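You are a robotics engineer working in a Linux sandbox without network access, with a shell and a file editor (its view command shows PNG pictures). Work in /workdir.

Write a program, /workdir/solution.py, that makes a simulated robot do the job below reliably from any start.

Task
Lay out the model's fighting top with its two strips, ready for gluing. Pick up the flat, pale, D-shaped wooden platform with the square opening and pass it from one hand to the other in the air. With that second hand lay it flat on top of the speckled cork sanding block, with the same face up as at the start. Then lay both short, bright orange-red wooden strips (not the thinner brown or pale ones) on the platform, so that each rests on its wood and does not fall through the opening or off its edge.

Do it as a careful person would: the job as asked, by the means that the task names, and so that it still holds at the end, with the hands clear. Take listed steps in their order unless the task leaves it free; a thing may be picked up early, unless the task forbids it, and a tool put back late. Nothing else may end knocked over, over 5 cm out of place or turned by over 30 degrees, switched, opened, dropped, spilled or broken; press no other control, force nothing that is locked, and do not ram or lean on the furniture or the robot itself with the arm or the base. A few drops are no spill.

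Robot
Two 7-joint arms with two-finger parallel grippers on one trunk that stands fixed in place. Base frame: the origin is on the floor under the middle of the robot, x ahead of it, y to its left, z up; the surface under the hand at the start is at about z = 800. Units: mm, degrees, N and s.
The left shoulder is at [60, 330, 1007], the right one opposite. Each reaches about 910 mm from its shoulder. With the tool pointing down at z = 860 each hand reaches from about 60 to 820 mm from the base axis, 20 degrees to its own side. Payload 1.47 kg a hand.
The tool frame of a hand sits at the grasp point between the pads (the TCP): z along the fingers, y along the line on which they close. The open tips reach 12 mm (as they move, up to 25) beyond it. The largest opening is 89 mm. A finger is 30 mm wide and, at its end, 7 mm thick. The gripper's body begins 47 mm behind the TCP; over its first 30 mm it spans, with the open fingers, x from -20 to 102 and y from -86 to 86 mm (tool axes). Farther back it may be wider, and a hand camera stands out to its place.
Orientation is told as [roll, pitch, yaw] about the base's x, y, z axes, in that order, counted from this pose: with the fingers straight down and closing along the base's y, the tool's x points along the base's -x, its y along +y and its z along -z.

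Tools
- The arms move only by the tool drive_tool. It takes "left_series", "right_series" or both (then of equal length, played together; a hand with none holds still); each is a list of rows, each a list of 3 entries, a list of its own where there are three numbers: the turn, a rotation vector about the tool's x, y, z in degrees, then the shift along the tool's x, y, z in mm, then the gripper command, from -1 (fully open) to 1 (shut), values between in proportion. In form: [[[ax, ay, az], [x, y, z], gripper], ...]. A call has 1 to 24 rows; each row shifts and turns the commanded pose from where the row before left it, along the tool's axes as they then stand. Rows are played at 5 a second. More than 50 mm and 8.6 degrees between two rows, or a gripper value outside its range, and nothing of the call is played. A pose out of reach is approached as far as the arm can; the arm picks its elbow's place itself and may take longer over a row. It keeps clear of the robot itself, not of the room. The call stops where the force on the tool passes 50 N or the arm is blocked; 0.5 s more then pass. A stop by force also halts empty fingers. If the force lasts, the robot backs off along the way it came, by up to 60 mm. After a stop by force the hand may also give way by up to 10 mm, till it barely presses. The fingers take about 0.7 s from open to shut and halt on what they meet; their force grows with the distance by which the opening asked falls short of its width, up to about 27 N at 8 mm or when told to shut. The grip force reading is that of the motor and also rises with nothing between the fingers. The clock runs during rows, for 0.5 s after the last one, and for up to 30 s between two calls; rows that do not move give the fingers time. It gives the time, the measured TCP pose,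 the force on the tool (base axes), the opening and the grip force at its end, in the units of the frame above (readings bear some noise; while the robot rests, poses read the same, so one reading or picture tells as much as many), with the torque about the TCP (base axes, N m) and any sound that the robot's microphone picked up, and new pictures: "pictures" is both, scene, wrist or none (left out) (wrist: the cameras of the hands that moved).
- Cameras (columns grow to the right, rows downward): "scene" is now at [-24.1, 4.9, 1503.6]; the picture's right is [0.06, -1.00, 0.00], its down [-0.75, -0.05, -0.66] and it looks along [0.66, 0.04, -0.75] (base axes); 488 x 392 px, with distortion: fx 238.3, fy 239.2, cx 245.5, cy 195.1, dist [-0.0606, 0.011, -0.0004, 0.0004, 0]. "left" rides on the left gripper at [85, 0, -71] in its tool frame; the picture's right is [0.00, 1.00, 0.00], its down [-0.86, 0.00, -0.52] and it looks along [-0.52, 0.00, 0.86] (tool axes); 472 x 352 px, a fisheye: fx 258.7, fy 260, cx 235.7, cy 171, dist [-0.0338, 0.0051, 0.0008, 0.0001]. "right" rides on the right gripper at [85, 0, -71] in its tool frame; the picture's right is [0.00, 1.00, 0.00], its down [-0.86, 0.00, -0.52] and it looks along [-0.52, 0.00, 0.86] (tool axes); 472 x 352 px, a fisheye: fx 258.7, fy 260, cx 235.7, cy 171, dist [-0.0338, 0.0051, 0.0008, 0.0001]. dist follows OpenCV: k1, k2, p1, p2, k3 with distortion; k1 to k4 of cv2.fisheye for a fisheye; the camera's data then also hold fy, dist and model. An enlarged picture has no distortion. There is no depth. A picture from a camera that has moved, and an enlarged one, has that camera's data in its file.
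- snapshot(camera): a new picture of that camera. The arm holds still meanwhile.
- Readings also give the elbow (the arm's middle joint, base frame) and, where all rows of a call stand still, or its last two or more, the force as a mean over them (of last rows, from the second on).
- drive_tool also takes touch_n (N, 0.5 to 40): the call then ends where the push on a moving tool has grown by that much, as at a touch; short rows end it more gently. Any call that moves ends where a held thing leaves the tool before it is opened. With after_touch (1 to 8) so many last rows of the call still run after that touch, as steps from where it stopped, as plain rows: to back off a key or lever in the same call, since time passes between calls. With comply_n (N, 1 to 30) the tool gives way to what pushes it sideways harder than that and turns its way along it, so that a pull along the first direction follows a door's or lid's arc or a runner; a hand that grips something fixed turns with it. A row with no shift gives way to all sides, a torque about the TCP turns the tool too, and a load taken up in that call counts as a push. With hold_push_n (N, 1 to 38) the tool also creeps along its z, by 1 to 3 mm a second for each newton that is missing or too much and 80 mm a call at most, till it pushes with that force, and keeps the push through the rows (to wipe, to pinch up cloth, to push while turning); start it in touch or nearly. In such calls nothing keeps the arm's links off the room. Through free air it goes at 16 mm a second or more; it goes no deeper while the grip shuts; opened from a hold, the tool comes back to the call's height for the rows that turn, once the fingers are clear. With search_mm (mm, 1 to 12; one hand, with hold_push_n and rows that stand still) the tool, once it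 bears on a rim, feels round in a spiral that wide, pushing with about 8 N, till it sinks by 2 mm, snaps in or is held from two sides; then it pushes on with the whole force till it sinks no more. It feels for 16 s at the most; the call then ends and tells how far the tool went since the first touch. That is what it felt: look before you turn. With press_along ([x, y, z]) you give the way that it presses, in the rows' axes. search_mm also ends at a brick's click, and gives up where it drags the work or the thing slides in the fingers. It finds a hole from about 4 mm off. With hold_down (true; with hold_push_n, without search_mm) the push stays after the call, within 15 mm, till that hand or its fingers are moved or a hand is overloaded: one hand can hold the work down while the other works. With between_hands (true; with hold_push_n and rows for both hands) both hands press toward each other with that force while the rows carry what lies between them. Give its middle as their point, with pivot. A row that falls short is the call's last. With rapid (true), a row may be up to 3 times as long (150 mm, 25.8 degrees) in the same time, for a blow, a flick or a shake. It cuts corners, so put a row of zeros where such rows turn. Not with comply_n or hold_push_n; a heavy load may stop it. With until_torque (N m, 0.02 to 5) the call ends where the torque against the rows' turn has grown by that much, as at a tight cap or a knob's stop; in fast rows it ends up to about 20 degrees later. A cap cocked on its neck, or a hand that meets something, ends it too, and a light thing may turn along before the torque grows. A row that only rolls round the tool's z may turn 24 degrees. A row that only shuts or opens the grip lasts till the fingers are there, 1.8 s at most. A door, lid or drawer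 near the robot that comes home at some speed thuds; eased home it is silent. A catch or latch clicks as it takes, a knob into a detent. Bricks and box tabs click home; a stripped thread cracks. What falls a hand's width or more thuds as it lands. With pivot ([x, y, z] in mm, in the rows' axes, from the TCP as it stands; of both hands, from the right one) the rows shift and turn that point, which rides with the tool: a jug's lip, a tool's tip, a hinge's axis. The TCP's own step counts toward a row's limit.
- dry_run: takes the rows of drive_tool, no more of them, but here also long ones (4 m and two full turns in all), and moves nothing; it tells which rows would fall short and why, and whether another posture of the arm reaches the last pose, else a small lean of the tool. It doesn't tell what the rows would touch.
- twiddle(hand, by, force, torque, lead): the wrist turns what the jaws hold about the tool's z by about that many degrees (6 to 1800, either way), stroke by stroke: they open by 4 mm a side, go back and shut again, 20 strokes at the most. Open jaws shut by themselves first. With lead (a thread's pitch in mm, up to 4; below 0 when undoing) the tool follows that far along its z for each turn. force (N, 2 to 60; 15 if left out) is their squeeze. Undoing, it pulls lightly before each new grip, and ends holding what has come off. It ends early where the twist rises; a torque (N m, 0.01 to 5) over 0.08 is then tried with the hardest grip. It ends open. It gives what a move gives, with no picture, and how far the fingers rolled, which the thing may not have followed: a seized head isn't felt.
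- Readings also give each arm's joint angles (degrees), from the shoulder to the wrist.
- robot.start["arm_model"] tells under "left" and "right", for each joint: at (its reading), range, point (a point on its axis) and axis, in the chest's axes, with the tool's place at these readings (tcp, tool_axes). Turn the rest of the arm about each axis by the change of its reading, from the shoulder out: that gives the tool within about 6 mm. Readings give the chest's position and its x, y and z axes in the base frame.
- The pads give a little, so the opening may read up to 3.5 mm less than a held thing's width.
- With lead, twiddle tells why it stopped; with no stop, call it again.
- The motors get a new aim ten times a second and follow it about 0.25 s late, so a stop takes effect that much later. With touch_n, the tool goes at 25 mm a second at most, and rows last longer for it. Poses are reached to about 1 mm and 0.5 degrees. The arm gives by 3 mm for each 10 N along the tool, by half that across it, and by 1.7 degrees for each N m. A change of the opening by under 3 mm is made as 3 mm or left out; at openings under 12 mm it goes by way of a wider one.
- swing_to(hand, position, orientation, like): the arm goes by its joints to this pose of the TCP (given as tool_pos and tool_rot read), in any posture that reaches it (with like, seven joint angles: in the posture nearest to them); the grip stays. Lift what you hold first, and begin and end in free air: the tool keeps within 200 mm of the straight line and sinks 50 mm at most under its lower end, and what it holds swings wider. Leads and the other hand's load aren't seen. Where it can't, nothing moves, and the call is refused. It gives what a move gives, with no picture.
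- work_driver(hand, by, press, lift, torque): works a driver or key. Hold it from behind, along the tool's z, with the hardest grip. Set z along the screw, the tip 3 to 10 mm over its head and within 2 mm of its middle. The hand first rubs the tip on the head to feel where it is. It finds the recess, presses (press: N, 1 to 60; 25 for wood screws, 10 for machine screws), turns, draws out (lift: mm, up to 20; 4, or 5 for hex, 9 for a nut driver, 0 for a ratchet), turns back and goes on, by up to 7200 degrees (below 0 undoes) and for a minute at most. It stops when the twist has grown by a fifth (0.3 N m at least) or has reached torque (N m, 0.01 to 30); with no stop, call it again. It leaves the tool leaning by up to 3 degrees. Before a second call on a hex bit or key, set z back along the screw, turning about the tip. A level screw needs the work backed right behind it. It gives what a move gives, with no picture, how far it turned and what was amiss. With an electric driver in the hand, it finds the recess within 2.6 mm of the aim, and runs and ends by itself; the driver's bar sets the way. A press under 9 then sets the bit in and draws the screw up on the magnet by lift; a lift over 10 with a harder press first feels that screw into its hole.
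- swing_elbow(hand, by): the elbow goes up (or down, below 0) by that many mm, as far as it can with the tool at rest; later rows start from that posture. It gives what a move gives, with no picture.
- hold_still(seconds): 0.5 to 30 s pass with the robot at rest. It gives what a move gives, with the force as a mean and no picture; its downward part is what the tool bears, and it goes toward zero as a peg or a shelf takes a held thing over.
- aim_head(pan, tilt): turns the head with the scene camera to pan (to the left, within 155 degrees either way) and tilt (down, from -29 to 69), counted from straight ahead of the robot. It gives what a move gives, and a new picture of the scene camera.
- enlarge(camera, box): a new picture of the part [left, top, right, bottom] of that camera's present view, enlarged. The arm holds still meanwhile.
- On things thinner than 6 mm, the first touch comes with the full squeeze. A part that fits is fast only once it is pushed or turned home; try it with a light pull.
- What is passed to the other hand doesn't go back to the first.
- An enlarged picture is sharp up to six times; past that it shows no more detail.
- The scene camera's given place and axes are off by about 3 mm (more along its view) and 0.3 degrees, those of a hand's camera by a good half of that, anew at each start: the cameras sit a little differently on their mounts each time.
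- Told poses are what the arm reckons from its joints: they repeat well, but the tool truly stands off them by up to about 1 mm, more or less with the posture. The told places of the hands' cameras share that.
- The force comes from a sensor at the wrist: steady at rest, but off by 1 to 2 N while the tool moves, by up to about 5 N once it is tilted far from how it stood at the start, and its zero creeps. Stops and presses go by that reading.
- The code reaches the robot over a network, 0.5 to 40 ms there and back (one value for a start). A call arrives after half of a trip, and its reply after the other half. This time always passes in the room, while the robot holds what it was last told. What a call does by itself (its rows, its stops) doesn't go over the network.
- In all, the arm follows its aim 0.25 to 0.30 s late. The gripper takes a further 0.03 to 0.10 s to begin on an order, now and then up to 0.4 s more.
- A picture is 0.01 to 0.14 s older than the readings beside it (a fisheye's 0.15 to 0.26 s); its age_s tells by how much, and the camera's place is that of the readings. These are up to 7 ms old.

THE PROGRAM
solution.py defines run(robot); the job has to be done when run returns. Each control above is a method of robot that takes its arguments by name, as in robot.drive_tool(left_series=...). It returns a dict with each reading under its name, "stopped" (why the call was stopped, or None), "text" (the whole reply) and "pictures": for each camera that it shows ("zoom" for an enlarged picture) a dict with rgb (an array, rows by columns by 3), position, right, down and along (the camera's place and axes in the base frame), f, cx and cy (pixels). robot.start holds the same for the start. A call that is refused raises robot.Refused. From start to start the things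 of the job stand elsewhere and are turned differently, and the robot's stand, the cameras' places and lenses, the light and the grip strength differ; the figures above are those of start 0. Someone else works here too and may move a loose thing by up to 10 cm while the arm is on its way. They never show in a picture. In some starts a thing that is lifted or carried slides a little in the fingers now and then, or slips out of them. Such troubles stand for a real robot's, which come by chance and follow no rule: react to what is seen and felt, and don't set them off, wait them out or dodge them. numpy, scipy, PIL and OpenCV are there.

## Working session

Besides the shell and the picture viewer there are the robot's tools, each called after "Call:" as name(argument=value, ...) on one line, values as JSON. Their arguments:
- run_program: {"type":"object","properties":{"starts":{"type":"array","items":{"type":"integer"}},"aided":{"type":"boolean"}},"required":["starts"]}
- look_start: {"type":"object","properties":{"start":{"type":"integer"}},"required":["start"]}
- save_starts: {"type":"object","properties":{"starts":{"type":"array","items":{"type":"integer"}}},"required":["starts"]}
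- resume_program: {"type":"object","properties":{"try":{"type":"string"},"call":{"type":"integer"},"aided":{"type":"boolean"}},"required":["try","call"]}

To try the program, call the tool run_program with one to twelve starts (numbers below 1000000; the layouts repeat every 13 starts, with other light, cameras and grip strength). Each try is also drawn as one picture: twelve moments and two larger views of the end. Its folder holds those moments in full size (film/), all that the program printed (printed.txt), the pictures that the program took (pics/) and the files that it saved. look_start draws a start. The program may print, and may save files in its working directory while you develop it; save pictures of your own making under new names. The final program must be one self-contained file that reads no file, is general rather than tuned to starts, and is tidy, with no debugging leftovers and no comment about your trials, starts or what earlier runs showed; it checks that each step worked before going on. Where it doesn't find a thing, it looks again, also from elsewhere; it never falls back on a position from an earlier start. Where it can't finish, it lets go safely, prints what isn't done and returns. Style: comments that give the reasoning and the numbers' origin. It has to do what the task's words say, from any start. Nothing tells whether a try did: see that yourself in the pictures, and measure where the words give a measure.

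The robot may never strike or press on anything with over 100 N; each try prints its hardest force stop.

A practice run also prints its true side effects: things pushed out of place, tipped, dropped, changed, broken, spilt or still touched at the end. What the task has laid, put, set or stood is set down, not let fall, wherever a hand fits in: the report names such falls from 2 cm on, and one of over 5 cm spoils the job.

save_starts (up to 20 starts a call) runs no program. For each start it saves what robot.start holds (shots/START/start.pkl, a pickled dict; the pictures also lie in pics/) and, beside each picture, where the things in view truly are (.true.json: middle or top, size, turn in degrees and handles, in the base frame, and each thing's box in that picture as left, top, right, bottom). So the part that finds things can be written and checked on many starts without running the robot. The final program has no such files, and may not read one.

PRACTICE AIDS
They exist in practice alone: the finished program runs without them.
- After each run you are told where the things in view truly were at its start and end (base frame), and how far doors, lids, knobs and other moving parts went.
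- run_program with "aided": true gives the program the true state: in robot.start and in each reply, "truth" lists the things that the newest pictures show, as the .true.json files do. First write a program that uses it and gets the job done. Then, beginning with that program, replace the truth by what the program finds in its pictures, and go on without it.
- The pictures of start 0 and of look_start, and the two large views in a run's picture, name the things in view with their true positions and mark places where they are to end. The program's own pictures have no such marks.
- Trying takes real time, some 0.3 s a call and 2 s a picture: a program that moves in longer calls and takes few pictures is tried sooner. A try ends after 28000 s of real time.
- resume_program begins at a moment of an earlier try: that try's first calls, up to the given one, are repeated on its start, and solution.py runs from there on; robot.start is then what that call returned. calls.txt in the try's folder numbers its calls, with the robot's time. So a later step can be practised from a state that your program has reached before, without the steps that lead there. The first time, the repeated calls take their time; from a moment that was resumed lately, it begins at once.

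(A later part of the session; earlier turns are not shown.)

Call:
run_program(starts=[34,36,37,39,40,42,43,44,45,46], aided=true)

```text
start 34: the program ran to its end; ended at 278 s after 195 calls; force stops 0; side effects: none; picture: runs/029_start34/film.png
truly, at the start (base frame, mm): fighting top middle [781.0, 97.0, 805.0], turned -86.0 degrees; sanding block middle [445.0, -91.0, 815.0], turned -99.0 degrees; notched trestletree middle [485.0, 188.0, 802.0], turned 74.0 degrees
truly, at the end (base frame, mm): fighting top middle [447.0, -91.0, 832.0], turned -99.0 degrees; sanding block middle [445.0, -91.0, 815.0], turned -99.0 degrees; notched trestletree middle [424.0, -89.0, 835.0], turned -99.0 degrees; notched trestletree middle [470.0, -98.0, 835.0], turned 81.0 degrees
truly, parts that move: drill switch turns from -12 (shut) to 12 (open) degrees: -12 at the start, -12 to -12 on the way, -12 at the end; drill chuck turns from 0 (shut) to 360 (open) degrees: 0 at the start, 0 to 0 on the way, 0 at the end; drill quill slides from 0 (shut) to 30 (open) mm: -0 at the start, -0 to -0 on the way, -0 at the end; drill feed lever turns from 0 (shut) to 60 (open) degrees: -0 at the start, -0 to -0 on the way, -0 at the end
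INJECT drop in pass_platform row 1/9
Trying again: the platform left the left hand.
Trying again: the left hand missed the platform.
INJECT drop in lay_strip row 2/13
Trying again: the strip left the right hand.
Done: the platform lies on the block with both strips on it.

start 36: the program ran to its end; ended at 259 s after 175 calls; force stops 0; side effects: none; picture: runs/029_start36/film.png
truly, at the start (base frame, mm): fighting top middle [781.0, 97.0, 805.0], turned -86.0 degrees; sanding block middle [451.0, 42.0, 815.0], turned -167.0 degrees; notched trestletree middle [705.0, -178.0, 805.0], turned -155.0 degrees; notched trestletree middle [471.0, 366.0, 802.0], turned 180.0 degrees; empty zip bag middle [796.0, -20.0, 804.0], its own corners [[774.0, 56.0, 804.0], [729.0, -71.0, 804.0], [816.0, -102.0, 804.0], [861.0, 24.0, 804.0]], 100% lying open; pin vice middle [721.0, 191.0, 810.0], turned -22.0 degrees
truly, at the end (base frame, mm): fighting top middle [450.0, 42.0, 832.0], turned 14.0 degrees; sanding block middle [451.0, 42.0, 815.0], turned -167.0 degrees; notched trestletree middle [447.0, 62.0, 835.0], turned -165.0 degrees; notched trestletree middle [456.0, 18.0, 835.0], turned -165.0 degrees
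truly, parts that move: drill switch turns from -12 (shut) to 12 (open) degrees: -12 at the start, -12 to -12 on the way, -12 at the end; drill chuck turns from 0 (shut) to 360 (open) degrees: 0 at the start, 0 to 0 on the way, 0 at the end; drill quill slides from 0 (shut) to 30 (open) mm: -0 at the start, -0 to -0 on the way, -0 at the end
INJECT drop in lay_platform row 8/16
Trying again: the platform left the right hand.
INJECT drop in lay_strip row 0/12
Trying again: the strip left the left hand.
Done: the platform lies on the block with both strips on it.

start 37: the program ran to its end; ended at 308 s after 211 calls; force stops 0; side effects: none; picture: runs/029_start37/film.png
truly, at the start (base frame, mm): fighting top middle [731.0, 147.0, 805.0], turned -86.0 degrees; sanding block middle [453.0, 105.0, 815.0], turned -26.0 degrees; notched trestletree middle [743.0, -107.0, 805.0], turned -173.0 degrees; notched trestletree middle [442.0, 9.0, 802.0], turned -49.0 degrees; pin vice middle [671.0, 241.0, 810.0], turned -22.0 degrees; glue tube cap middle [686.0, 271.0, 810.0], turned -141.0 degrees; cotton rag middle [690.0, -348.0, 801.0], its own corners [[614.0, -294.0, 801.0], [615.0, -296.0, 803.0], [765.0, -298.0, 802.0], [764.0, -297.0, 801.0]], 52% lying open; glue tube middle [698.0, 256.0, 807.0], turned -141.0 degrees; marker cap middle [705.0, 326.0, 807.0], turned 156.0 degrees; steel rule middle [711.0, 320.0, 803.0], turned 151.0 degrees; walnut batten middle [691.0, 87.0, 804.0], turned -129.0 degrees; empty zip bag middle [746.0, 30.0, 804.0], its own corners [[724.0, 106.0, 804.0], [679.0, -21.0, 804.0], [766.0, -52.0, 804.0], [811.0, 74.0, 804.0]], 100% lying open; nail file middle [732.0, 199.0, 805.0], turned -12.0 degrees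; black bottle cap middle [739.0, 225.0, 807.0], turned -90.0 degrees; paper scrap middle [745.0, 248.0, 804.0], its own corners [[720.0, 260.0, 803.0], [724.0, 213.0, 803.0], [784.0, 238.0, 804.0], [765.0, 269.0, 806.0]], 100% lying open
truly, at the end (base frame, mm): fighting top middle [456.0, 108.0, 832.0], turned 155.0 degrees; sanding block middle [453.0, 105.0, 815.0], turned -26.0 degrees; notched trestletree middle [445.0, 90.0, 835.0], turned -25.0 degrees; notched trestletree middle [463.0, 131.0, 835.0], turned 156.0 degrees; fore yard middle [635.0, -640.0, 804.0], turned -89.0 degrees
truly, parts that move: vice knob turns from 0 (shut) to 2160 (open) degrees: 0 at the start, 0 to 0 on the way, 0 at the end; drill switch turns from -12 (shut) to 12 (open) degrees: -12 at the start, -12 to -12 on the way, -12 at the end; drill quill slides from 0 (shut) to 30 (open) mm: -0 at the start, -0 to -0 on the way, -0 at the end
INJECT drop in pass_platform row 0/9
Trying again: the platform left the left hand.
INJECT drop in lay_strip row 0/7
Trying again: the strip left the right hand.
Trying again: the right hand missed the strip.
Trying again: the strip isn't where it was.
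Done: the platform lies on the block with both strips on it.

start 39: the program ran to its end; ended at 1153 s after 794 calls; force stops 0; side effects: none; picture: runs/029_start39/film.png
truly, at the start (base frame, mm): fighting top middle [822.0, 140.0, 805.0], turned 86.0 degrees; sanding block middle [507.0, 55.0, 815.0], turned 39.0 degrees; notched trestletree middle [732.0, -151.0, 805.0], turned -131.0 degrees; notched trestletree middle [413.0, 328.0, 802.0], turned 162.0 degrees; pin vice middle [721.0, 241.0, 810.0], turned -22.0 degrees
truly, at the end (base frame, mm): fighting top middle [566.0, 219.0, 802.0], turned 17.0 degrees; sanding block middle [507.0, 55.0, 815.0], turned 39.0 degrees; notched trestletree middle [732.0, -151.0, 805.0], turned -131.0 degrees; notched trestletree middle [413.0, 328.0, 802.0], turned 162.0 degrees
INJECT drop in pass_platform row 2/20
Trying again: the platform left the left hand.
Not done: passing the platform, laying it and laying the strips; repeated tries didn't help.

start 40: the program ran to its end; ended at 294 s after 191 calls; force stops 0; side effects: none; picture: runs/029_start40/film.png
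truly, at the start (base frame, mm): fighting top middle [731.0, 97.0, 805.0], turned -86.0 degrees; sanding block middle [432.0, 45.0, 815.0], turned 147.0 degrees; notched trestletree middle [782.0, -160.0, 805.0], turned 97.0 degrees; notched trestletree middle [550.0, -52.0, 802.0], turned -150.0 degrees; pin vice middle [671.0, 191.0, 810.0], turned -22.0 degrees; glue tube middle [698.0, 206.0, 807.0], turned -141.0 degrees; marker cap middle [705.0, 276.0, 807.0], turned 156.0 degrees; steel rule middle [711.0, 270.0, 803.0], turned 151.0 degrees
truly, at the end (base frame, mm): fighting top middle [433.0, 49.0, 832.0], turned 147.0 degrees; sanding block middle [432.0, 45.0, 815.0], turned 147.0 degrees; notched trestletree middle [421.0, 30.0, 835.0], turned -32.0 degrees; notched trestletree middle [445.0, 72.0, 835.0], turned -33.0 degrees
truly, parts that move: sanding disc turns from 0 (shut) to 360 (open) degrees: 0 at the start, 0 to 0 on the way, 0 at the end; drill switch turns from -12 (shut) to 12 (open) degrees: -12 at the start, -12 to -12 on the way, -12 at the end; drill chuck turns from 0 (shut) to 360 (open) degrees: 0 at the start, 0 to 0 on the way, 0 at the end; drill quill slides from 0 (shut) to 30 (open) mm: -0 at the start, -0 to -0 on the way, -0 at the end; drill feed lever turns from 0 (shut) to 60 (open) degrees: -0 at the start, -0 to -0 on the way, -0 at the end
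INJECT drop in lay_platform row 6/22
Trying again: the platform left the right hand.
INJECT drop in lay_strip row 6/12
Trying again: the strip left the left hand.
Done: the platform lies on the block with both strips on it.

start 42: the program ran to its end; ended at 453 s after 309 calls; force stops 0; side effects: none; picture: runs/029_start42/film.png
truly, at the start (base frame, mm): fighting top middle [781.0, 97.0, 805.0], turned -86.0 degrees; sanding block middle [438.0, -43.0, 815.0], turned -119.0 degrees; notched trestletree middle [775.0, -166.0, 805.0], turned 65.0 degrees; notched trestletree middle [423.0, 227.0, 802.0], turned -100.0 degrees; pin vice middle [721.0, 191.0, 810.0], turned -22.0 degrees; glue tube cap middle [736.0, 221.0, 810.0], turned -141.0 degrees; marker cap middle [755.0, 276.0, 807.0], turned 156.0 degrees; glue tube middle [748.0, 206.0, 807.0], turned -141.0 degrees; steel rule middle [761.0, 270.0, 803.0], turned 151.0 degrees; black bottle cap middle [789.0, 175.0, 807.0], turned -90.0 degrees; lime strip middle [806.0, 232.0, 804.0], turned 151.0 degrees; paper scrap middle [795.0, 198.0, 804.0], its own corners [[770.0, 210.0, 803.0], [774.0, 163.0, 803.0], [834.0, 188.0, 804.0], [815.0, 219.0, 806.0]], 100% lying open; flat marker middle [807.0, 253.0, 807.0], turned 156.0 degrees; nail file middle [782.0, 149.0, 805.0], turned -12.0 degrees; narrow lime strip middle [824.0, 215.0, 804.0], turned 151.0 degrees; cotton rag middle [740.0, -398.0, 801.0], its own corners [[664.0, -344.0, 801.0], [665.0, -346.0, 803.0], [815.0, -348.0, 802.0], [814.0, -347.0, 801.0]], 52% lying open
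truly, at the end (base frame, mm): fighting top middle [437.0, -44.0, 832.0], turned -118.0 degrees; sanding block middle [438.0, -43.0, 815.0], turned -119.0 degrees; notched trestletree middle [418.0, -32.0, 835.0], turned -117.0 degrees; notched trestletree middle [457.0, -57.0, 835.0], turned -118.0 degrees
truly, parts that move: serving bobbin slides from 0 (shut) to 130 (open) mm: 0 at the start, 0 to 0 on the way, 0 at the end; drill switch turns from -12 (shut) to 12 (open) degrees: -12 at the start, -12 to -12 on the way, -12 at the end; drill feed lever turns from 0 (shut) to 60 (open) degrees: -0 at the start, -0 to -0 on the way, -0 at the end; serving lay shaft turns from 0 (shut) to 360 (open) degrees: -0 at the start, -0 to -0 on the way, -0 at the end; drill quill slides from 0 (shut) to 30 (open) mm: -0 at the start, -0 to -0 on the way, -0 at the end; serving crank turns from 0 (shut) to 360 (open) degrees: -0 at the start, -0 to -0 on the way, -0 at the end; drill chuck turns from 0 (shut) to 360 (open) degrees: 0 at the start, 0 to 0 on the way, 0 at the end
INJECT drop in pass_platform row 4/10
Trying again: the platform left the left hand.
Trying again: the left hand missed the platform.
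Trying again: the right hand missed the platform.
Trying again: the left hand missed the platform.
Trying again: the right hand missed the platform.
INJECT drop in lay_strip row 4/12
Trying again: the strip left the right hand.
Done: the platform lies on the block with both strips on it.

start 43: the program ran to its end; ended at 303 s after 196 calls; force stops 0; side effects: none; picture: runs/029_start43/film.png
truly, at the start (base frame, mm): fighting top middle [781.0, 97.0, 805.0], turned -86.0 degrees; sanding block middle [452.0, -43.0, 815.0], turned -163.0 degrees; notched trestletree middle [887.0, -166.0, 805.0], turned 91.0 degrees; notched trestletree middle [585.0, 405.0, 802.0], turned -116.0 degrees; empty zip bag middle [796.0, -20.0, 804.0], its own corners [[774.0, 56.0, 804.0], [729.0, -71.0, 804.0], [816.0, -102.0, 804.0], [861.0, 24.0, 804.0]], 100% lying open; pin vice middle [721.0, 191.0, 810.0], turned -22.0 degrees; cotton rag middle [740.0, -398.0, 801.0], its own corners [[664.0, -344.0, 801.0], [665.0, -346.0, 803.0], [815.0, -348.0, 802.0], [814.0, -347.0, 801.0]], 52% lying open; nail file middle [782.0, 149.0, 805.0], turned -12.0 degrees
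truly, at the end (base frame, mm): fighting top middle [452.0, -44.0, 832.0], turned -163.0 degrees; sanding block middle [452.0, -43.0, 815.0], turned -163.0 degrees; notched trestletree middle [458.0, -68.0, 835.0], turned 17.0 degrees; notched trestletree middle [442.0, -22.0, 835.0], turned -163.0 degrees
truly, parts that move: drill switch turns from -12 (shut) to 12 (open) degrees: -12 at the start, -12 to -12 on the way, -12 at the end; drill chuck turns from 0 (shut) to 360 (open) degrees: 0 at the start, 0 to 0 on the way, 0 at the end; drill quill slides from 0 (shut) to 30 (open) mm: -0 at the start, -0 to -0 on the way, -0 at the end; drill feed lever turns from 0 (shut) to 60 (open) degrees: -0 at the start, -0 to -0 on the way, -0 at the end; sanding disc turns from 0 (shut) to 360 (open) degrees: 0 at the start, 0 to 0 on the way, 0 at the end
INJECT drop in lay_platform row 2/13
Trying again: the platform left the right hand.
INJECT drop in lay_strip row 4/15
Trying again: the strip left the left hand.
Trying again: the strip has turned.
Done: the platform lies on the block with both strips on it.

start 44: the program ran to its end; ended at 271 s after 183 calls; force stops 0; side effects: none; picture: runs/029_start44/film.png
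truly, at the start (base frame, mm): fighting top middle [781.0, 97.0, 805.0], turned -86.0 degrees; sanding block middle [464.0, -134.0, 815.0], turned -180.0 degrees; notched trestletree middle [456.0, -28.0, 802.0], turned -78.0 degrees
truly, at the end (base frame, mm): fighting top middle [465.0, -137.0, 832.0], turned 180.0 degrees; sanding block middle [464.0, -134.0, 815.0], turned -180.0 degrees; notched trestletree middle [462.0, -115.0, 835.0], turned -1.0 degrees; notched trestletree middle [461.0, -162.0, 835.0], turned -180.0 degrees
truly, parts that move: drill switch turns from -12 (shut) to 12 (open) degrees: -12 at the start, -12 to -12 on the way, -12 at the end; drill chuck turns from 0 (shut) to 360 (open) degrees: 0 at the start, 0 to 0 on the way, 0 at the end; drill quill slides from 0 (shut) to 30 (open) mm: -0 at the start, -0 to -0 on the way, -0 at the end; drill feed lever turns from 0 (shut) to 60 (open) degrees: -0 at the start, -0 to -0 on the way, -0 at the end
INJECT drop in pass_platform row 0/9
Trying again: the platform left the left hand.
INJECT drop in lay_strip row 9/15
Trying again: the strip left the right hand.
Done: the platform lies on the block with both strips on it.

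start 45: the program ran to its end; ended at 256 s after 204 calls; force stops 0; side effects: none; picture: runs/029_start45/film.png
truly, at the start (base frame, mm): fighting top middle [731.0, 97.0, 805.0], turned -86.0 degrees; sanding block middle [523.0, -161.0, 815.0], turned 104.0 degrees; notched trestletree middle [710.0, -143.0, 805.0], turned 113.0 degrees; notched trestletree middle [471.0, 221.0, 802.0], turned 79.0 degrees; pin vice middle [671.0, 191.0, 810.0], turned -22.0 degrees; glue tube middle [698.0, 206.0, 807.0], turned -141.0 degrees; marker cap middle [705.0, 276.0, 807.0], turned 156.0 degrees; steel rule middle [711.0, 270.0, 803.0], turned 151.0 degrees; nail file middle [732.0, 149.0, 805.0], turned -12.0 degrees; black bottle cap middle [739.0, 175.0, 807.0], turned -90.0 degrees; walnut batten middle [691.0, 37.0, 804.0], turned -129.0 degrees; paper scrap middle [745.0, 198.0, 804.0], its own corners [[720.0, 210.0, 803.0], [724.0, 163.0, 803.0], [784.0, 188.0, 804.0], [765.0, 219.0, 806.0]], 100% lying open; lime strip middle [756.0, 232.0, 804.0], turned 151.0 degrees; flat marker middle [757.0, 253.0, 807.0], turned 156.0 degrees
truly, at the end (base frame, mm): fighting top middle [524.0, -163.0, 832.0], turned -76.0 degrees; sanding block middle [523.0, -161.0, 815.0], turned 104.0 degrees; notched trestletree middle [504.0, -172.0, 835.0], turned -76.0 degrees; notched trestletree middle [549.0, -160.0, 835.0], turned 104.0 degrees
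truly, parts that move: drill switch turns from -12 (shut) to 12 (open) degrees: -12 at the start, -12 to -12 on the way, -12 at the end; drill chuck turns from 0 (shut) to 360 (open) degrees: 0 at the start, 0 to 0 on the way, 0 at the end; drill quill slides from 0 (shut) to 30 (open) mm: -0 at the start, -0 to -0 on the way, -0 at the end
INJECT drop in lay_platform row 0/8
Trying again: the platform left the right hand.
INJECT drop in lay_strip row 12/24
Trying again: the strip left the right hand.
Done: the platform lies on the block with both strips on it.

start 46: the program ran to its end; ended at 815 s after 452 calls; force stops 0; side effects: none; picture: runs/029_start46/film.png
truly, at the start (base frame, mm): fighting top middle [731.0, 97.0, 805.0], turned -86.0 degrees; sanding block middle [511.0, 12.0, 815.0], turned 5.0 degrees; notched trestletree middle [356.0, 127.0, 802.0], turned -83.0 degrees; pin vice middle [671.0, 191.0, 810.0], turned -22.0 degrees; glue tube middle [698.0, 206.0, 807.0], turned -141.0 degrees; marker cap middle [705.0, 276.0, 807.0], turned 156.0 degrees; steel rule middle [711.0, 270.0, 803.0], turned 151.0 degrees; nail file middle [732.0, 149.0, 805.0], turned -12.0 degrees; black bottle cap middle [739.0, 175.0, 807.0], turned -90.0 degrees; paper scrap middle [745.0, 198.0, 804.0], its own corners [[720.0, 210.0, 803.0], [724.0, 163.0, 803.0], [784.0, 188.0, 804.0], [765.0, 219.0, 806.0]], 100% lying open; lime strip middle [756.0, 232.0, 804.0], turned 151.0 degrees; flat marker middle [757.0, 253.0, 807.0], turned 156.0 degrees; narrow lime strip middle [774.0, 215.0, 804.0], turned 151.0 degrees
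truly, at the end (base frame, mm): fighting top middle [514.0, 12.0, 832.0], turned -175.0 degrees; sanding block middle [511.0, 12.0, 815.0], turned 5.0 degrees; notched trestletree middle [515.0, -11.0, 835.0], turned 6.0 degrees; notched trestletree middle [509.0, 35.0, 835.0], turned 6.0 degrees
truly, parts that move: serving bobbin slides from 0 (shut) to 130 (open) mm: 0 at the start, 0 to 0 on the way, 0 at the end; drill switch turns from -12 (shut) to 12 (open) degrees: -12 at the start, -12 to -12 on the way, -12 at the end; drill feed lever turns from 0 (shut) to 60 (open) degrees: -0 at the start, -0 to -0 on the way, -0 at the end; serving crank turns from 0 (shut) to 360 (open) degrees: -0 at the start, -0 to -0 on the way, -0 at the end; serving lay shaft turns from 0 (shut) to 360 (open) degrees: -0 at the start, -0 to -0 on the way, -0 at the end
INJECT drop in lay_platform row 11/17
Trying again: the platform left the right hand.
Trying again: the platform isn't where it was.
Trying again: the platform isn't where it was.
Trying again: the platform isn't where it was.
Trying again: the platform isn't where it was.
Trying again: the platform isn't where it was.
INJECT drop in lay_strip row 3/15
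Trying again: the strip left the left hand.
Done: the platform lies on the block with both strips on it.
```

```bash
cd /workdir; wc -l dev/src/*.py; cat dev/build.sh; cat dev/src/a_base.py dev/src/b_arm.py
```

```text
  121 dev/src/a_base.py
  222 dev/src/b_arm.py
  176 dev/src/c_eyes.py
   62 dev/src/c_truth.py
  207 dev/src/c_vision.py
  395 dev/src/d_job.py
   35 dev/src/x_exp.py
   67 dev/src/z_debug.py
   18 dev/src/z_drop.py
   57 dev/src/z_ghost.py
    7 dev/src/z_rake.py
 1367 total
cd /workdir/dev/src; cat a_base.py b_arm.py c_vision.py c_eyes.py d_job.py $1 > /workdir/solution.py; python3 -m py_compile /workdir/solution.py && wc -l /workdir/solution.py
"""Lay out a model's fighting top on the cork block, with its two strips on it.

Units are mm, degrees and N; places are in the robot's base frame.
"""
import itertools
import math
from contextlib import suppress
from dataclasses import dataclass, replace

import cv2
import numpy as np
from scipy.spatial.transform import Rotation

UP = np.array([0.0, 0.0, 1.0])
BENCH = 800.0
WIDE_OPEN = 89.0
THIN = 3.0
SIZE = {"platform": (56.6, 73.7, THIN), "block": (110.0, 62.0, 30.0), "strip": (54.0, 5.0, THIN)}
COUNT = {"platform": 1, "block": 1, "strip": 2}
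PERIOD = {"platform": 360, "block": 180, "strip": 180}


class Trouble(Exception):
    """A step didn't work; looking again and repeating it may."""


class Unfinished(Exception):
    """The job can't be finished."""


def sin(degrees):
    return math.sin(math.radians(degrees))


def cos(degrees):
    return math.cos(math.radians(degrees))


def wrap(degrees, period=360.0):
    return (degrees + period / 2) % period - period / 2


def heading(degrees):
    return np.array([cos(degrees), sin(degrees), 0.0])


def bearing(vector):
    return math.degrees(math.atan2(vector[1], vector[0]))


def apart(a, b):
    """Distance as seen from above."""
    return math.hypot(a[0] - b[0], a[1] - b[1])


def at_height(point, z):
    return np.array([point[0], point[1], z])


def turn_between(axes, other):
    return Rotation.from_matrix(axes.T @ other).as_rotvec(degrees=True)


def corners(xs, ys, zs):
    return np.array(list(itertools.product(xs, ys, zs)), float)


@dataclass(frozen=True, eq=False)
class Thing:
    """Something lying flat: the middle of its top face and the heading of its u axis."""
    kind: str
    point: np.ndarray
    yaw: float
    score: float = 0.0

    @property
    def axes(self):
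        return np.column_stack([heading(self.yaw), heading(self.yaw + 90), UP])

    def local(self, point):
        return (point - self.point) @ self.axes

    def margin(self, point):
        """How far a point lies inside the thing's bounding rectangle, seen from above."""
        return (np.array(SIZE[self.kind][:2]) / 2 - abs(self.local(point)[..., :2])).min(axis=-1)

    def hull(self, slack):
        u, v = np.array(SIZE[self.kind][:2]) / 2 + slack
        outline = corners((-u, u), (-v, v), (0,))
        if self.kind == "platform":
            outline = corners((u, -8), (-v, v), (0,)).tolist() + corners((-u,), (-18, 18), (0,)).tolist() \
                + corners((8 - u,), (4 - v, v - 4), (0,)).tolist()
        top = self.point + outline @ self.axes.T
        return np.vstack([top + UP, top - UP * SIZE[self.kind][2]])


@dataclass(frozen=True, eq=False)
class Stance:
    """A tool pose whose fingers close level. They lean by `lean` from straight down
    toward the heading `yaw`, with the hand's camera on the upper side."""
    point: np.ndarray
    yaw: float
    lean: float

    @property
    def axes(self):
        x = cos(self.lean) * heading(self.yaw) + sin(self.lean) * UP
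        z = sin(self.lean) * heading(self.yaw) - cos(self.lean) * UP
        return np.column_stack([x, np.cross(z, x), z])

    def shifted(self, shift):
        return replace(self, point=self.point + shift)

    def behind(self, by):
        return self.shifted(-by * self.axes[:, 2])


def toe(opening):
    """The fingers' lowest corner, in tool axes. The fingers swing on 55 mm links, so
    their tips stand 12 mm beyond the TCP when open and 25 mm when nearly shut."""
    return np.array([-15.0, 0.0, math.sqrt(55 ** 2 - (opening / 2 - 9) ** 2) - 29.7])


class Rig:
    """The robot, with its latest readings."""

    def __init__(self, robot):
        self.robot = robot
        self.now = dict(robot.start)

    def call(self, name, **arguments):
        try:
            reply = getattr(self.robot, name)(**arguments)
        except self.robot.Refused as refusal:
            raise Trouble(f"{name} was refused: {refusal}") from refusal
        self.now.update(reply)
        return reply


class Arm:
    TRAVEL = BENCH + 95
    STEP, TURN = 42.0, 7.5
    ASIDE = 70.0

    def __init__(self, rig, side):
        self.rig, self.side = rig, side
        self.outward = 1 if side == "left" else -1
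        self.shoulder = np.array(rig.now["chest position"]) + [60, 330 * self.outward, 0]
        self.facing = rig.now["head pan, tilt"][0]
        self.asked = WIDE_OPEN
        self.hold = None
        self.failed = []

    def read(self, name):
        return np.array(self.rig.now[f"{self.side}_{name}"], float)

    def pose(self):
        turned = Rotation.from_euler("xyz", self.read("tool_rot"), degrees=True)
        return self.read("tool_pos"), turned.as_matrix() @ np.diag([-1.0, 1.0, -1.0])

    def stance(self):
        point, axes = self.pose()
        radial = bearing(point - self.shoulder)
        yaw = radial + wrap(bearing(axes[:, 1]) + 90 - radial)
        return Stance(point, yaw, math.degrees(math.atan2(axes[2, 0], -axes[2, 2])))

    def load(self):
        """Where the held thing is, going by the grip."""
        stance = self.stance()
        return Thing(self.hold.kind, stance.point + stance.axes @ self.hold.offset,
                     stance.yaw - self.hold.turn)

    def parts(self):
        """Corner points of the fingers and of the gripper's body, as its camera sees them."""
        (point, axes), opening = self.pose(), float(self.read("width"))
        pad = corners((-17, 17), (-1, 11), (-70, 2))
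        knuckle = np.vstack([corners((-10, 10), (0, 16), (-36,)), corners((-10, 10), (0, 32), (-62,))])
        parts = [(part + [0, opening / 2, toe(opening)[2]]) * [1, side, 1]
                 for part in (pad, knuckle) for side in (1, -1)] + [corners((-20, 40), (-86, 86), (-47,))]
        return [point + part @ axes.T for part in parts]

    def twist(self, stance):
        return wrap(stance.yaw - bearing(stance.point - self.shoulder))

    def stretch(self, stance):
        x, y, z = stance.axes.T @ (self.shoulder - stance.point)
        return math.hypot(math.hypot(x, y) - 76, z + 247)

    def strain(self, stance):
        stretch = self.stretch(stance)
        if stretch > 644:
            return math.inf
        doubt = sum(4 + 4 * (abs(stance.lean - old.lean) < 5) for old in self.failed
                    if apart(stance.point, old.point) < 70 and abs(wrap(stance.yaw - old.yaw)) < 20)
        return (max(0, stretch - 560) / 40) ** 2 + (max(0, 235 - stretch) / 40) ** 2 \
            + (max(0, abs(self.twist(stance)) - 60) / 30) ** 2 + stretch / 1000 + doubt

    def around(self, direction, radius, z):
        return at_height(self.shoulder + radius * heading(direction), z)

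    def within(self, stance, least, most):
        radius = np.clip(apart(stance.point, self.shoulder), least, most)
        return replace(stance, point=self.around(bearing(stance.point - self.shoulder), radius, stance.point[2]))

    def poses(self, stances, step, turn):
        here, poses = self.stance(), []
        for there in stances:
            yaw = bearing(there.point - self.shoulder) + self.twist(there)
            count = math.ceil(max(np.linalg.norm(there.point - here.point) / step,
                                  math.hypot(yaw - here.yaw, there.lean - here.lean) / turn, 1))
            for part in np.arange(1, count + 1) / count:
                poses.append(Stance(here.point + part * (there.point - here.point),
                                    here.yaw + part * (yaw - here.yaw),
                                    here.lean + part * (there.lean - here.lean)))
            here = poses[-1]
        return poses

    def rows(self, poses):
        (point, axes), rows = self.pose(), []
        for pose in poses:
            rows.append([turn_between(axes, pose.axes).tolist(),
                         (axes.T @ (pose.point - point)).tolist(), self.command()])
            point, axes = pose.point, pose.axes
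        return rows

    def command(self):
        return 1 - 2 * self.asked / WIDE_OPEN

    def play(self, rows, rest=2, **options):
        rows = rows + [[[0, 0, 0], [0, 0, 0], self.command()]] * rest
        return self.rig.call("drive_tool", **{f"{self.side}_series": rows}, **options)["stopped"]

    def can(self, stances):
        poses = self.poses(stances, self.STEP, self.TURN)
        if min(map(self.stretch, poses)) < min(200, *map(self.stretch, (self.stance(), *stances))) - 10:
            return False
        for coarser in (1, 1.5, 2, 3, 4, 6):
            poses = self.poses(stances, self.STEP * coarser, self.TURN * coarser)
            if len(poses) <= 24:
                reply = self.rig.call("dry_run", **{f"{self.side}_series": self.rows(poses)})
                return "every row is in reach" in reply["text"]
        return False

    def follow(self, stances, step=STEP, again=True, **options):
        poses = self.poses(stances, step, self.TURN)
        for first in range(0, len(poses), 22):
            part = poses[first:first + 22]
            stopped = self.play(self.rows(part), **options)
            if stopped and "left the tool" in stopped and not self.hold:
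                return self.follow(stances, step, **options)
            self.check_hold()
            point, axes = self.pose()
            if stopped or np.linalg.norm(point - part[-1].point) > 4 + 0.01 * step * len(part) \
                    or np.linalg.norm(turn_between(axes, part[-1].axes)) > 1:
                if again and not stopped:
                    return self.follow(poses[first + len(part) - 1:], step, again=False, **options)
                self.failed.append(stances[-1])
                raise Trouble(f"the {self.side} hand didn't arrive ({stopped or 'out of reach'})")

    def check_hold(self):
        if self.hold and self.read("width") < self.asked + 1.5:
            kind, self.hold = self.hold.kind, None
            raise Trouble(f"the {kind} left the {self.side} hand")

    def routes(self, goal):
        here = self.stance()
        if apart(here.point, goal.point) < 20 and abs(wrap(goal.yaw - here.yaw)) < 15:
            yield [goal]
        start, end = (replace(s, point=at_height(s.point, max(s.point[2], self.TRAVEL)))
                      for s in (here, goal))
        tail = [self.within(end, 0, 650), end, goal]
        yield [start, *tail]
        middle = (start.point + end.point) / 2
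        radius = np.clip(apart(middle, self.shoulder), 380, 460) + 150 * sin(goal.lean)
        easy = self.around(bearing(middle - self.shoulder), radius, middle[2])
        yield [start, replace(start, point=easy), replace(end, point=easy), *tail]
        wide = [self.within(s, 330 + 100 * sin(s.lean), 650) for s in (start, end)]
        yaw = bearing(easy - self.shoulder) + (self.twist(start) + self.twist(end)) / 2
        yield [start, wide[0], Stance(easy, yaw, (start.lean + end.lean) / 2), wide[1], *tail]
        if not self.hold:
            easy = at_height(easy, max(easy[2], BENCH + 200))
            yield [start, Stance(easy, start.yaw, 0), Stance(easy, end.yaw, 0), *tail]

    def route(self, goal, *then):
        for route in self.routes(goal):
            if self.can(route + list(then)):
                return route
        self.failed.append(goal)
        return None

    def travel(self, route):
        if route is None:
            raise Trouble(f"the {self.side} hand finds no way")
        self.follow(route[:-2])
        self.follow(route[-2:], touch_n=15)

    def set_jaws(self, opening):
        if opening != self.asked:
            self.asked = opening
            self.play([], rest=1)

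    def swing(self, goal):
        here = self.stance()
        if here.point[2] < BENCH + 170:
            radial = here.point - self.shoulder
            clear = self.around(bearing(radial), np.clip(apart(radial, (0, 0)) - 60, 300, 640), BENCH + 190)
            with suppress(Trouble):
                self.follow([here.shifted(UP * max(40, self.TRAVEL - here.point[2])), replace(here, point=clear)])
            if self.pose()[0][2] < self.TRAVEL - 15:
                raise Trouble(f"the {self.side} hand doesn't get clear of the bench")
        radial = bearing(goal.point - self.shoulder)
        like = [-self.outward * radial, -45, 0, 135, 0, 65, self.outward * self.twist(goal)]
        angles = Rotation.from_matrix(goal.axes @ np.diag([-1, 1, -1])).as_euler("xyz", degrees=True)
        stopped = self.rig.call("swing_to", hand=self.side, position=goal.point.tolist(),
                                orientation=angles.tolist(), like=like)["stopped"]
        if stopped:
            raise Trouble(f"the {self.side} hand didn't arrive ({stopped})")

    def park(self, direction=ASIDE):
        direction = self.facing + self.outward * direction
        goal = Stance(self.around(direction, 400, BENCH + 290), direction, 20)
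        if np.linalg.norm(self.pose()[0] - goal.point) > 10:
            try:
                self.swing(goal)
            except Trouble:
                self.travel(self.route(goal))

    def lower(self, goal, margin=6.0):
        """Down toward `goal` till something bears. Returns how far above `goal` that was."""
        self.play(self.rows(self.poses([goal.shifted(UP * margin)], 5, self.TURN)), touch_n=5)
        height = margin
        for _ in range(4):
            poses = self.poses([goal.shifted(-UP * margin)], 1.2, self.TURN)
            stopped = self.play(self.rows(poses[:24]), rest=0, touch_n=2)
            self.play([])
            self.check_hold()
            before, height = height, self.pose()[0][2] - goal.point[2]
            if height < 1.5 or stopped and abs(before - height) < 0.5:
                break
        return height

    def rise(self, by):
        self.follow([self.stance().shifted(UP * by)], step=20)
```

```bash
cd /workdir; cat dev/src/d_job.py
```

```text
@dataclass(frozen=True, eq=False)
class Grip:
    kind: str
    purpose: str
    turn: float
    lean: float
    offset: np.ndarray
    width: float
    opening: float
    ask: float
    cost: float = 0.0

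    def stance(self, point, yaw):
        stance = Stance(point, yaw + self.turn, self.lean)
        return stance.shifted(-stance.axes @ self.offset)

    def fits(self, reading):
        return abs(reading - self.width) < 3


def make_grip(kind, purpose, turn, lean, ahead, width, opening, ask, depth=0.0, cost=0.0):
    offset = toe(width) + [ahead, 0, THIN + depth] @ Stance(np.zeros(3), 0, lean).axes
    return Grip(kind, purpose, turn, lean, offset, width, opening, ask, cost)


def patch_middle(lean):
    return min(15.0, (cos(lean) ** 2 - sin(lean) ** 2) / max(sin(lean) * cos(lean), 1e-3))


PASSING_GRIPS = [make_grip("platform", "pass", 0, 58, 7.0, 73.7, 84, 69),
                 make_grip("platform", "pass", 180, 58, 23.5, 73.7, 84, 69, cost=0.5)]
CARRYING_GRIPS = [make_grip("platform", "carry", turn, lean, patch_middle(lean) - 5 * cos(turn),
                            73.7, 84, 69, cost=lean / 30)
                  for lean in (20, 32, 45, 55) for turn in (0, 180)] \
    + [make_grip("platform", "carry", turn, lean, patch_middle(lean), 56.6, 66, 52, cost=1 + lean / 30)
       for lean in (20, 32, 45, 55) for turn in (90, -90)]
STRIP_GRIPS = [make_grip("strip", "carry", turn, lean, patch_middle(lean), 5, 20, 0, cost=lean / 25)
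               for lean in (10, 20, 33, 46, 60) for turn in (0, 180)]
RAKES = [make_grip("strip", "rake", turn + skew, lean, -14 - abs(skew) / 3, 16, 16, 16,
                   cost=7 + lean / 15 + abs(skew) / 15)
         for lean in (30, 45, 58) for turn in (90, -90) for skew in (-45, -22, 0, 22, 45)]


def taking_grip(given):
    giver_ahead = (Stance(np.zeros(3), 0, given.lean).axes @ (given.offset - toe(given.width)))[0]
    least, most = (26.0, 30.0) if given.turn == 0 else (9.5, 15.0)
    ahead = max(least, 32.5 - giver_ahead)
    if ahead > most:
        raise Trouble("the first hand leaves no room on the platform")
    return make_grip("platform", "carry", 180 - given.turn, 60, ahead, 73.7, 85, 69, depth=7)


def cheapest(options, count):
    return sorted((option for option in options if option[0] < math.inf), key=lambda option: option[0])[:count]


class Job:
    HOVER = 55.0
    PASS_HEIGHT = BENCH + 75
    SEAT = 23.5
    REGRIP = 10.0
    UNDERSIDE = np.vstack([corners((-15,), (-50, 0, 50), (-30, -10)), corners((-20,), (-86, 0, 86), (-47, -77)),
                           corners((-45,), (0,), (-130, -170))])

    def __init__(self, robot):
        self.rig = Rig(robot)
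        self.arms = [Arm(self.rig, side) for side in ("left", "right")]
        self.eyes = Eyes(self.rig, self.arms)
        self.taker = self.block = None
        self.passed = self.laid = False

    def other(self, arm):
        return self.arms[arm is self.arms[0]]

    def holder(self):
        return next((arm for arm in self.arms if arm.hold), None)

    def find(self, kind, wanted=lambda thing: True):
        def found():
            return [thing for thing in self.eyes.all(kind) if wanted(thing)]

        if not found():
            for arm in self.arms:
                if not arm.hold:
                    arm.park()
            if self.holder():
                self.stand_aside(self.holder())
            if not self.eyes.search(found):
                raise Unfinished(f"the {kind} is nowhere to be seen")
        return max(found(), key=lambda thing: thing.point[2])

    def approach(self, options):
        """options: (cost, arm, hover stance, later stances, payload)"""
        for _, arm, hover, then, payload in cheapest(options, 12):
            for each in self.arms:
                if not each.hold:
                    each.park()
            route = arm.route(hover, *then)
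            if route:
                arm.travel(route)
                return arm, payload
        raise Trouble("no hand finds a way")

    def size_up_block(self):
        """The head places things to 2 cm only, so a free hand takes a close look at the block."""
        if self.find("block") is not self.block:
            self.block, options = self.find("block"), []
            for arm in self.arms:
                yaw = bearing(self.block.point - arm.shoulder)
                for lean, ahead in ((30, 55), (55, 105)) if not arm.hold else ():
                    stance = Stance(self.block.point + 100 * UP - ahead * heading(yaw), yaw, lean)
                    options.append((arm.strain(stance) + lean / 30, arm, stance, [], None))
            arm, _ = self.approach(options)
            self.block = self.eyes.measure(arm, self.block)
        return self.block

    def crowding(self, stance, grip):
        """A penalty where the hand would bear on the block."""
        tips = corners((-15, 15), (-grip.opening / 2 - 7, grip.opening / 2 + 7), (toe(grip.opening)[2],))
        points = stance.point + np.vstack([tips, self.UNDERSIDE]) @ stance.axes.T
        return 20 * ((self.block.margin(points) > -8) & (points[:, 2] < self.block.point[2] + 10)).any()

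    def reach_for(self, thing, choices):
        options = []
        for cost, arm, grip in choices:
            stance = grip.stance(thing.point, thing.yaw)
            cost += grip.cost + arm.strain(stance) + self.crowding(stance, grip) * (thing.point[2] < BENCH + 20)
            options.append((cost, arm, stance.shifted(UP * self.HOVER), [stance], grip))
        arm, grip = self.approach(options)
        arm.set_jaws(WIDE_OPEN)
        thing = self.eyes.measure(arm, thing)
        stance = grip.stance(thing.point, thing.yaw)
        swing = (toe(grip.width) - toe(grip.opening))[2] * cos(grip.lean)
        arm.asked = grip.opening
        arm.follow([stance.shifted(UP * 30)], step=10)
        height = arm.lower(stance.shifted(-UP * swing))
        if height > 8:
            arm.failed.append(stance)
            raise Trouble(f"something is in the way of the {arm.side} hand")
        arm.follow([stance.shifted(UP * (max(height, -3.5) - 0.8))])
        return arm, grip, thing

    def take(self, arm, grip, thing):
        arm.set_jaws(grip.ask)
        if not grip.fits(arm.read("width")):
            arm.set_jaws(grip.opening)
            arm.failed.append(arm.stance())
            raise Trouble(f"the {arm.side} hand missed the {thing.kind}")
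        arm.hold = grip
        self.eyes.known.remove(thing)
        arm.rise(self.HOVER)

    def rake(self, arm, grip, strip):
        here = arm.stance()
        way = -heading(here.yaw)
        gap = (strip.point - here.point - here.axes @ toe(grip.width)) @ way - 5
        for pull in range(50, 160, 10):
            raked = Thing("strip", strip.point + way * pull, here.yaw + 90)
            if min(arm.strain(plain.stance(raked.point, raked.yaw)) for plain in STRIP_GRIPS[:4]) < 2:
                break
        arm.follow([here.shifted(UP * 0.6 + way * (gap + pull))], step=4, touch_n=10)
        self.eyes.known[self.eyes.known.index(strip)] = raked
        arm.follow([arm.stance().shifted(UP * self.HOVER - way * 25)], step=15)

    def set_down(self, arm, point, yaw, supported=lambda: True):
        grip = arm.hold
        stance = grip.stance(point, yaw)
        arm.follow([stance.shifted(UP * 25)], step=15)
        height = arm.lower(stance, margin=9)
        if not (supported() and -7 < height < 12):
            raise Trouble(f"the {grip.kind} doesn't come to rest where it should")
        arm.rise(0.8)
        arm.hold = None
        self.eyes.known.append(Thing(grip.kind, point, yaw))
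        arm.set_jaws(grip.width + 10)
        arm.rise(self.HOVER)
        arm.set_jaws(WIDE_OPEN)

    def put_aside(self, arm, choices=None):
        """Set the held thing down on the bare bench, where it is easy to take up again."""
        grips = PASSING_GRIPS if arm.hold.kind == "platform" else STRIP_GRIPS
        choices = cheapest(choices or [(0, arm, grip) for grip in grips], 8)
        options, here = [], arm.stance()
        for spot in self.eyes.free_spots():
            point = spot + UP * THIN
            for twist in range(-90, 91, 30):
                yaw = bearing(point - arm.shoulder) + twist - arm.hold.turn
                stance = arm.hold.stance(point, yaw)
                again = min(cost + grip.cost + next_arm.strain(grip.stance(point, yaw))
                            for cost, next_arm, grip in choices)
                cost = arm.strain(stance) + 2 * again + self.crowding(stance, arm.hold) \
                    + apart(point, here.point) / 100 + abs(wrap(stance.yaw - here.yaw)) / 90
                options.append((cost, arm, stance.shifted(UP * self.HOVER), [stance], (point, yaw)))
        self.set_down(arm, *self.approach(options)[1])

    def stand_aside(self, arm):
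        """Take a loaded hand out of the head's view, keeping it over the bench."""
        options = []
        for spot in self.eyes.free_spots():
            stance = Stance(at_height(spot, arm.TRAVEL), bearing(spot - arm.shoulder), arm.hold.lean)
            aside = arm.outward * (bearing(spot) - bearing(self.eyes.hint))
            options.append((arm.strain(stance) + abs(aside - 35) / 5, arm, stance, [], None))
        self.approach(options)

    def layings(self, arm, grip, block):
        """Options for laying the platform on the block."""
        for turn in range(0, 360, 45):
            yaw = block.yaw + turn
            straddles = (turn + grip.turn) % 180 == 0 and grip.width > SIZE["block"][1]
            point = block.point + UP * THIN + (0 if straddles else 5) * heading(yaw + grip.turn)
            stance = grip.stance(point, yaw)
            cost = arm.strain(stance) + (0 if straddles else 10 if turn % 90 else 8)
            yield cost, arm, stance.shifted(UP * 40), [stance], (point, yaw)

    def laying_cost(self, arm, block):
        for cost, _, hover, then, _ in cheapest(self.layings(arm, taking_grip(PASSING_GRIPS[0]), block), 4):
            if arm.route(hover, *then):
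                return cost
        return 100.0

    def pass_platform(self):
        block = self.size_up_block()
        givers = [arm for arm in self.arms if arm is not self.taker]
        for arm in self.arms:
            if not arm.hold:
                arm.park()
        lay = {arm: self.laying_cost(self.other(arm), block) for arm in givers}
        passing = [(lay[arm], arm, grip) for arm in givers for grip in PASSING_GRIPS]
        if not self.holder():
            carrying = [(min(lay.values()) + 12, arm, grip) for arm in self.arms for grip in CARRYING_GRIPS]
            self.take(*self.reach_for(self.find("platform"), passing + carrying))
        giver = self.holder()
        if giver.hold.purpose != "pass":
            return self.put_aside(giver, passing)
        taker, grip = self.other(giver), taking_grip(giver.hold)
        options, here = [], giver.load().point
        for spot in self.eyes.free_spots():
            point = at_height(spot, self.PASS_HEIGHT)
            for across in range(-30, 31, 15):
                yaw = -90 * giver.outward + across - giver.hold.turn
                stance = giver.hold.stance(point, yaw)
                cost = giver.strain(stance) + taker.strain(grip.stance(point, yaw)) \
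                    + (apart(point, here) + apart(point, block.point)) / 150
                options.append((cost, giver, stance, [], (point, yaw)))
        _, (point, yaw) = self.approach(options)
        taker.asked = grip.opening
        taker.travel(taker.route(grip.stance(point, yaw).behind(70), grip.stance(point, yaw)))
        giver.hold = self.eyes.measure_hold(giver)
        grip = taking_grip(giver.hold)
        giver.follow([giver.hold.stance(point, yaw)])
        stance = grip.stance(point, yaw)
        taker.follow([stance.behind(40)], step=20)
        taker.follow([stance], step=5, touch_n=5)
        taker.set_jaws(grip.ask)
        if not grip.fits(taker.read("width")):
            taker.set_jaws(grip.opening)
            raise Trouble("the second hand missed the platform")
        taker.hold, giver.hold, self.taker = grip, None, taker
        giver.set_jaws(WIDE_OPEN)
        taker.check_hold()
        self.passed = True
        giver.follow([giver.stance().behind(70)], step=15)

    def lay_platform(self):
        arm, block = self.taker, self.size_up_block()
        if not arm.hold:
            choices = [(min(way[0] for way in self.layings(arm, grip, block)), arm, grip)
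                       for grip in CARRYING_GRIPS]
            self.take(*self.reach_for(self.find("platform"), choices))
        _, (point, yaw) = self.approach(self.layings(arm, arm.hold, block))
        arm.hold = self.eyes.measure_hold(arm)
        self.set_down(arm, point, yaw, lambda: self.eyes.cork_shows(arm) or self.eyes.forget(block))
        self.laid = True
        self.eyes.measure(arm, self.find("platform"), block)
        self.block = self.find("block")

    def seat(self, platform, side):
        return platform.point + platform.axes @ [1.5, side * self.SEAT, THIN]

    def seatings(self, arm, grip, platform, side):
        """Options for laying a strip on its seat: either end may point forward."""
        for turn in (0, 180):
            stance = grip.stance(self.seat(platform, side), platform.yaw + turn)
            yield arm.strain(stance), arm, stance.shifted(UP * 40), [stance], turn

    def side_of(self, strip, platform):
        """The side of the opening on which a strip lies securely, or 0."""
        u, v, _ = platform.local(strip.point)
        secure = abs(u) < 14 and 18 < abs(v) < 32 and abs(wrap(strip.yaw - platform.yaw, 180)) < 25
        return int(np.sign(v)) if secure else 0

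    def lay_strip(self, platform, side):
        seating = [(min(way[0] for way in self.seatings(arm, grip, platform, side)), arm, grip)
                   for arm in self.arms for grip in STRIP_GRIPS]
        regrip = min(choice[0] for choice in seating) + self.REGRIP
        if not self.holder():
            strip = self.find("strip", lambda strip: not self.side_of(strip, platform))
            choices = [(min(cost, regrip), arm, grip) for cost, arm, grip in seating]
            if strip.point @ heading(self.eyes.pan) > 650:
                choices += [(regrip - self.REGRIP, arm, rake) for arm in self.arms for rake in RAKES
                            if abs(arm.twist(rake.stance(strip.point, strip.yaw))) < 30]
                choices = [(cost + (5 * sin(grip.lean) * sin(arm.twist(grip.stance(strip.point, strip.yaw)))) ** 2,
                            arm, grip) for cost, arm, grip in choices]
            arm, grip, strip = self.reach_for(strip, choices)
            if grip.purpose == "rake":
                return self.rake(arm, grip, strip)
            self.take(arm, grip, strip)
        arm = self.holder()
        options = list(self.seatings(arm, arm.hold, platform, side))
        if min(option[0] for option in options) > regrip:
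            return self.put_aside(arm, seating)
        _, turn = self.approach(options)
        platform = self.eyes.measure(arm, platform)
        self.set_down(arm, self.seat(platform, side), platform.yaw + turn,
                      lambda: apart(self.eyes.measure(arm, platform).point, platform.point) < 5)
        platform = self.find("platform")
        self.eyes.measure(arm, platform, *(strip for strip in self.eyes.all("strip")
                                           if platform.margin(strip.point) > 0))

    def step(self):
        """Do the next thing that is due. Returns what that was, or None if nothing is left."""
        if not self.passed:
            self.due = "passing the platform, laying it and laying the strips"
            self.pass_platform()
            return True
        if self.laid:
            block, platform = self.find("block"), self.find("platform")
            self.laid = platform.point[2] > block.point[2] and block.margin(platform.point) > 12
        if not self.laid:
            self.due = "laying the platform and the strips"
            if self.holder() and self.holder().hold.kind == "strip":
                self.put_aside(self.holder())
            self.lay_platform()
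            return True
        free = {1, -1} - {self.side_of(strip, platform) for strip in self.eyes.all("strip")}
        if free:
            self.due = f"laying {len(free)} of the strips"
            self.lay_strip(platform, max(free))
        return bool(free)

    def back_off(self):
        for arm in self.arms:
            arm.check_hold()
        for arm in self.arms:
            if not arm.hold:
                arm.park()
                arm.set_jaws(WIDE_OPEN)
        for arm in self.arms:
            if arm.hold and arm.pose()[0][2] < arm.TRAVEL - 20:
                arm.rise(arm.TRAVEL - arm.pose()[0][2])

    def do(self):
        in_a_row = 0
        for _ in range(30):
            try:
                if in_a_row:
                    self.back_off()
                    if in_a_row % 2 == 0 and self.holder():
                        self.put_aside(self.holder())
                        self.back_off()
                    if in_a_row % 3 == 0:
                        self.eyes.known = []
                if not self.step():
                    return
                in_a_row = 0
            except Trouble as trouble:
                print(f"Trying again: {trouble}.")
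                in_a_row += 1
                if in_a_row > 8:
                    break
        raise Unfinished("repeated tries didn't help")

    def leave(self):
        """Let go of what is held, on the bench, and take both hands away."""
        for _ in range(3):
            try:
                self.back_off()
                if self.holder():
                    self.put_aside(self.holder())
                    self.back_off()
                return
            except Trouble as trouble:
                print(f"While clearing the hands: {trouble}.")


def run(robot):
    job = Job(robot)
    try:
        job.do()
        print("Done: the platform lies on the block with both strips on it.")
    except Unfinished as reason:
        print(f"Not done: {job.due}; {reason}.")
    job.leave()
```

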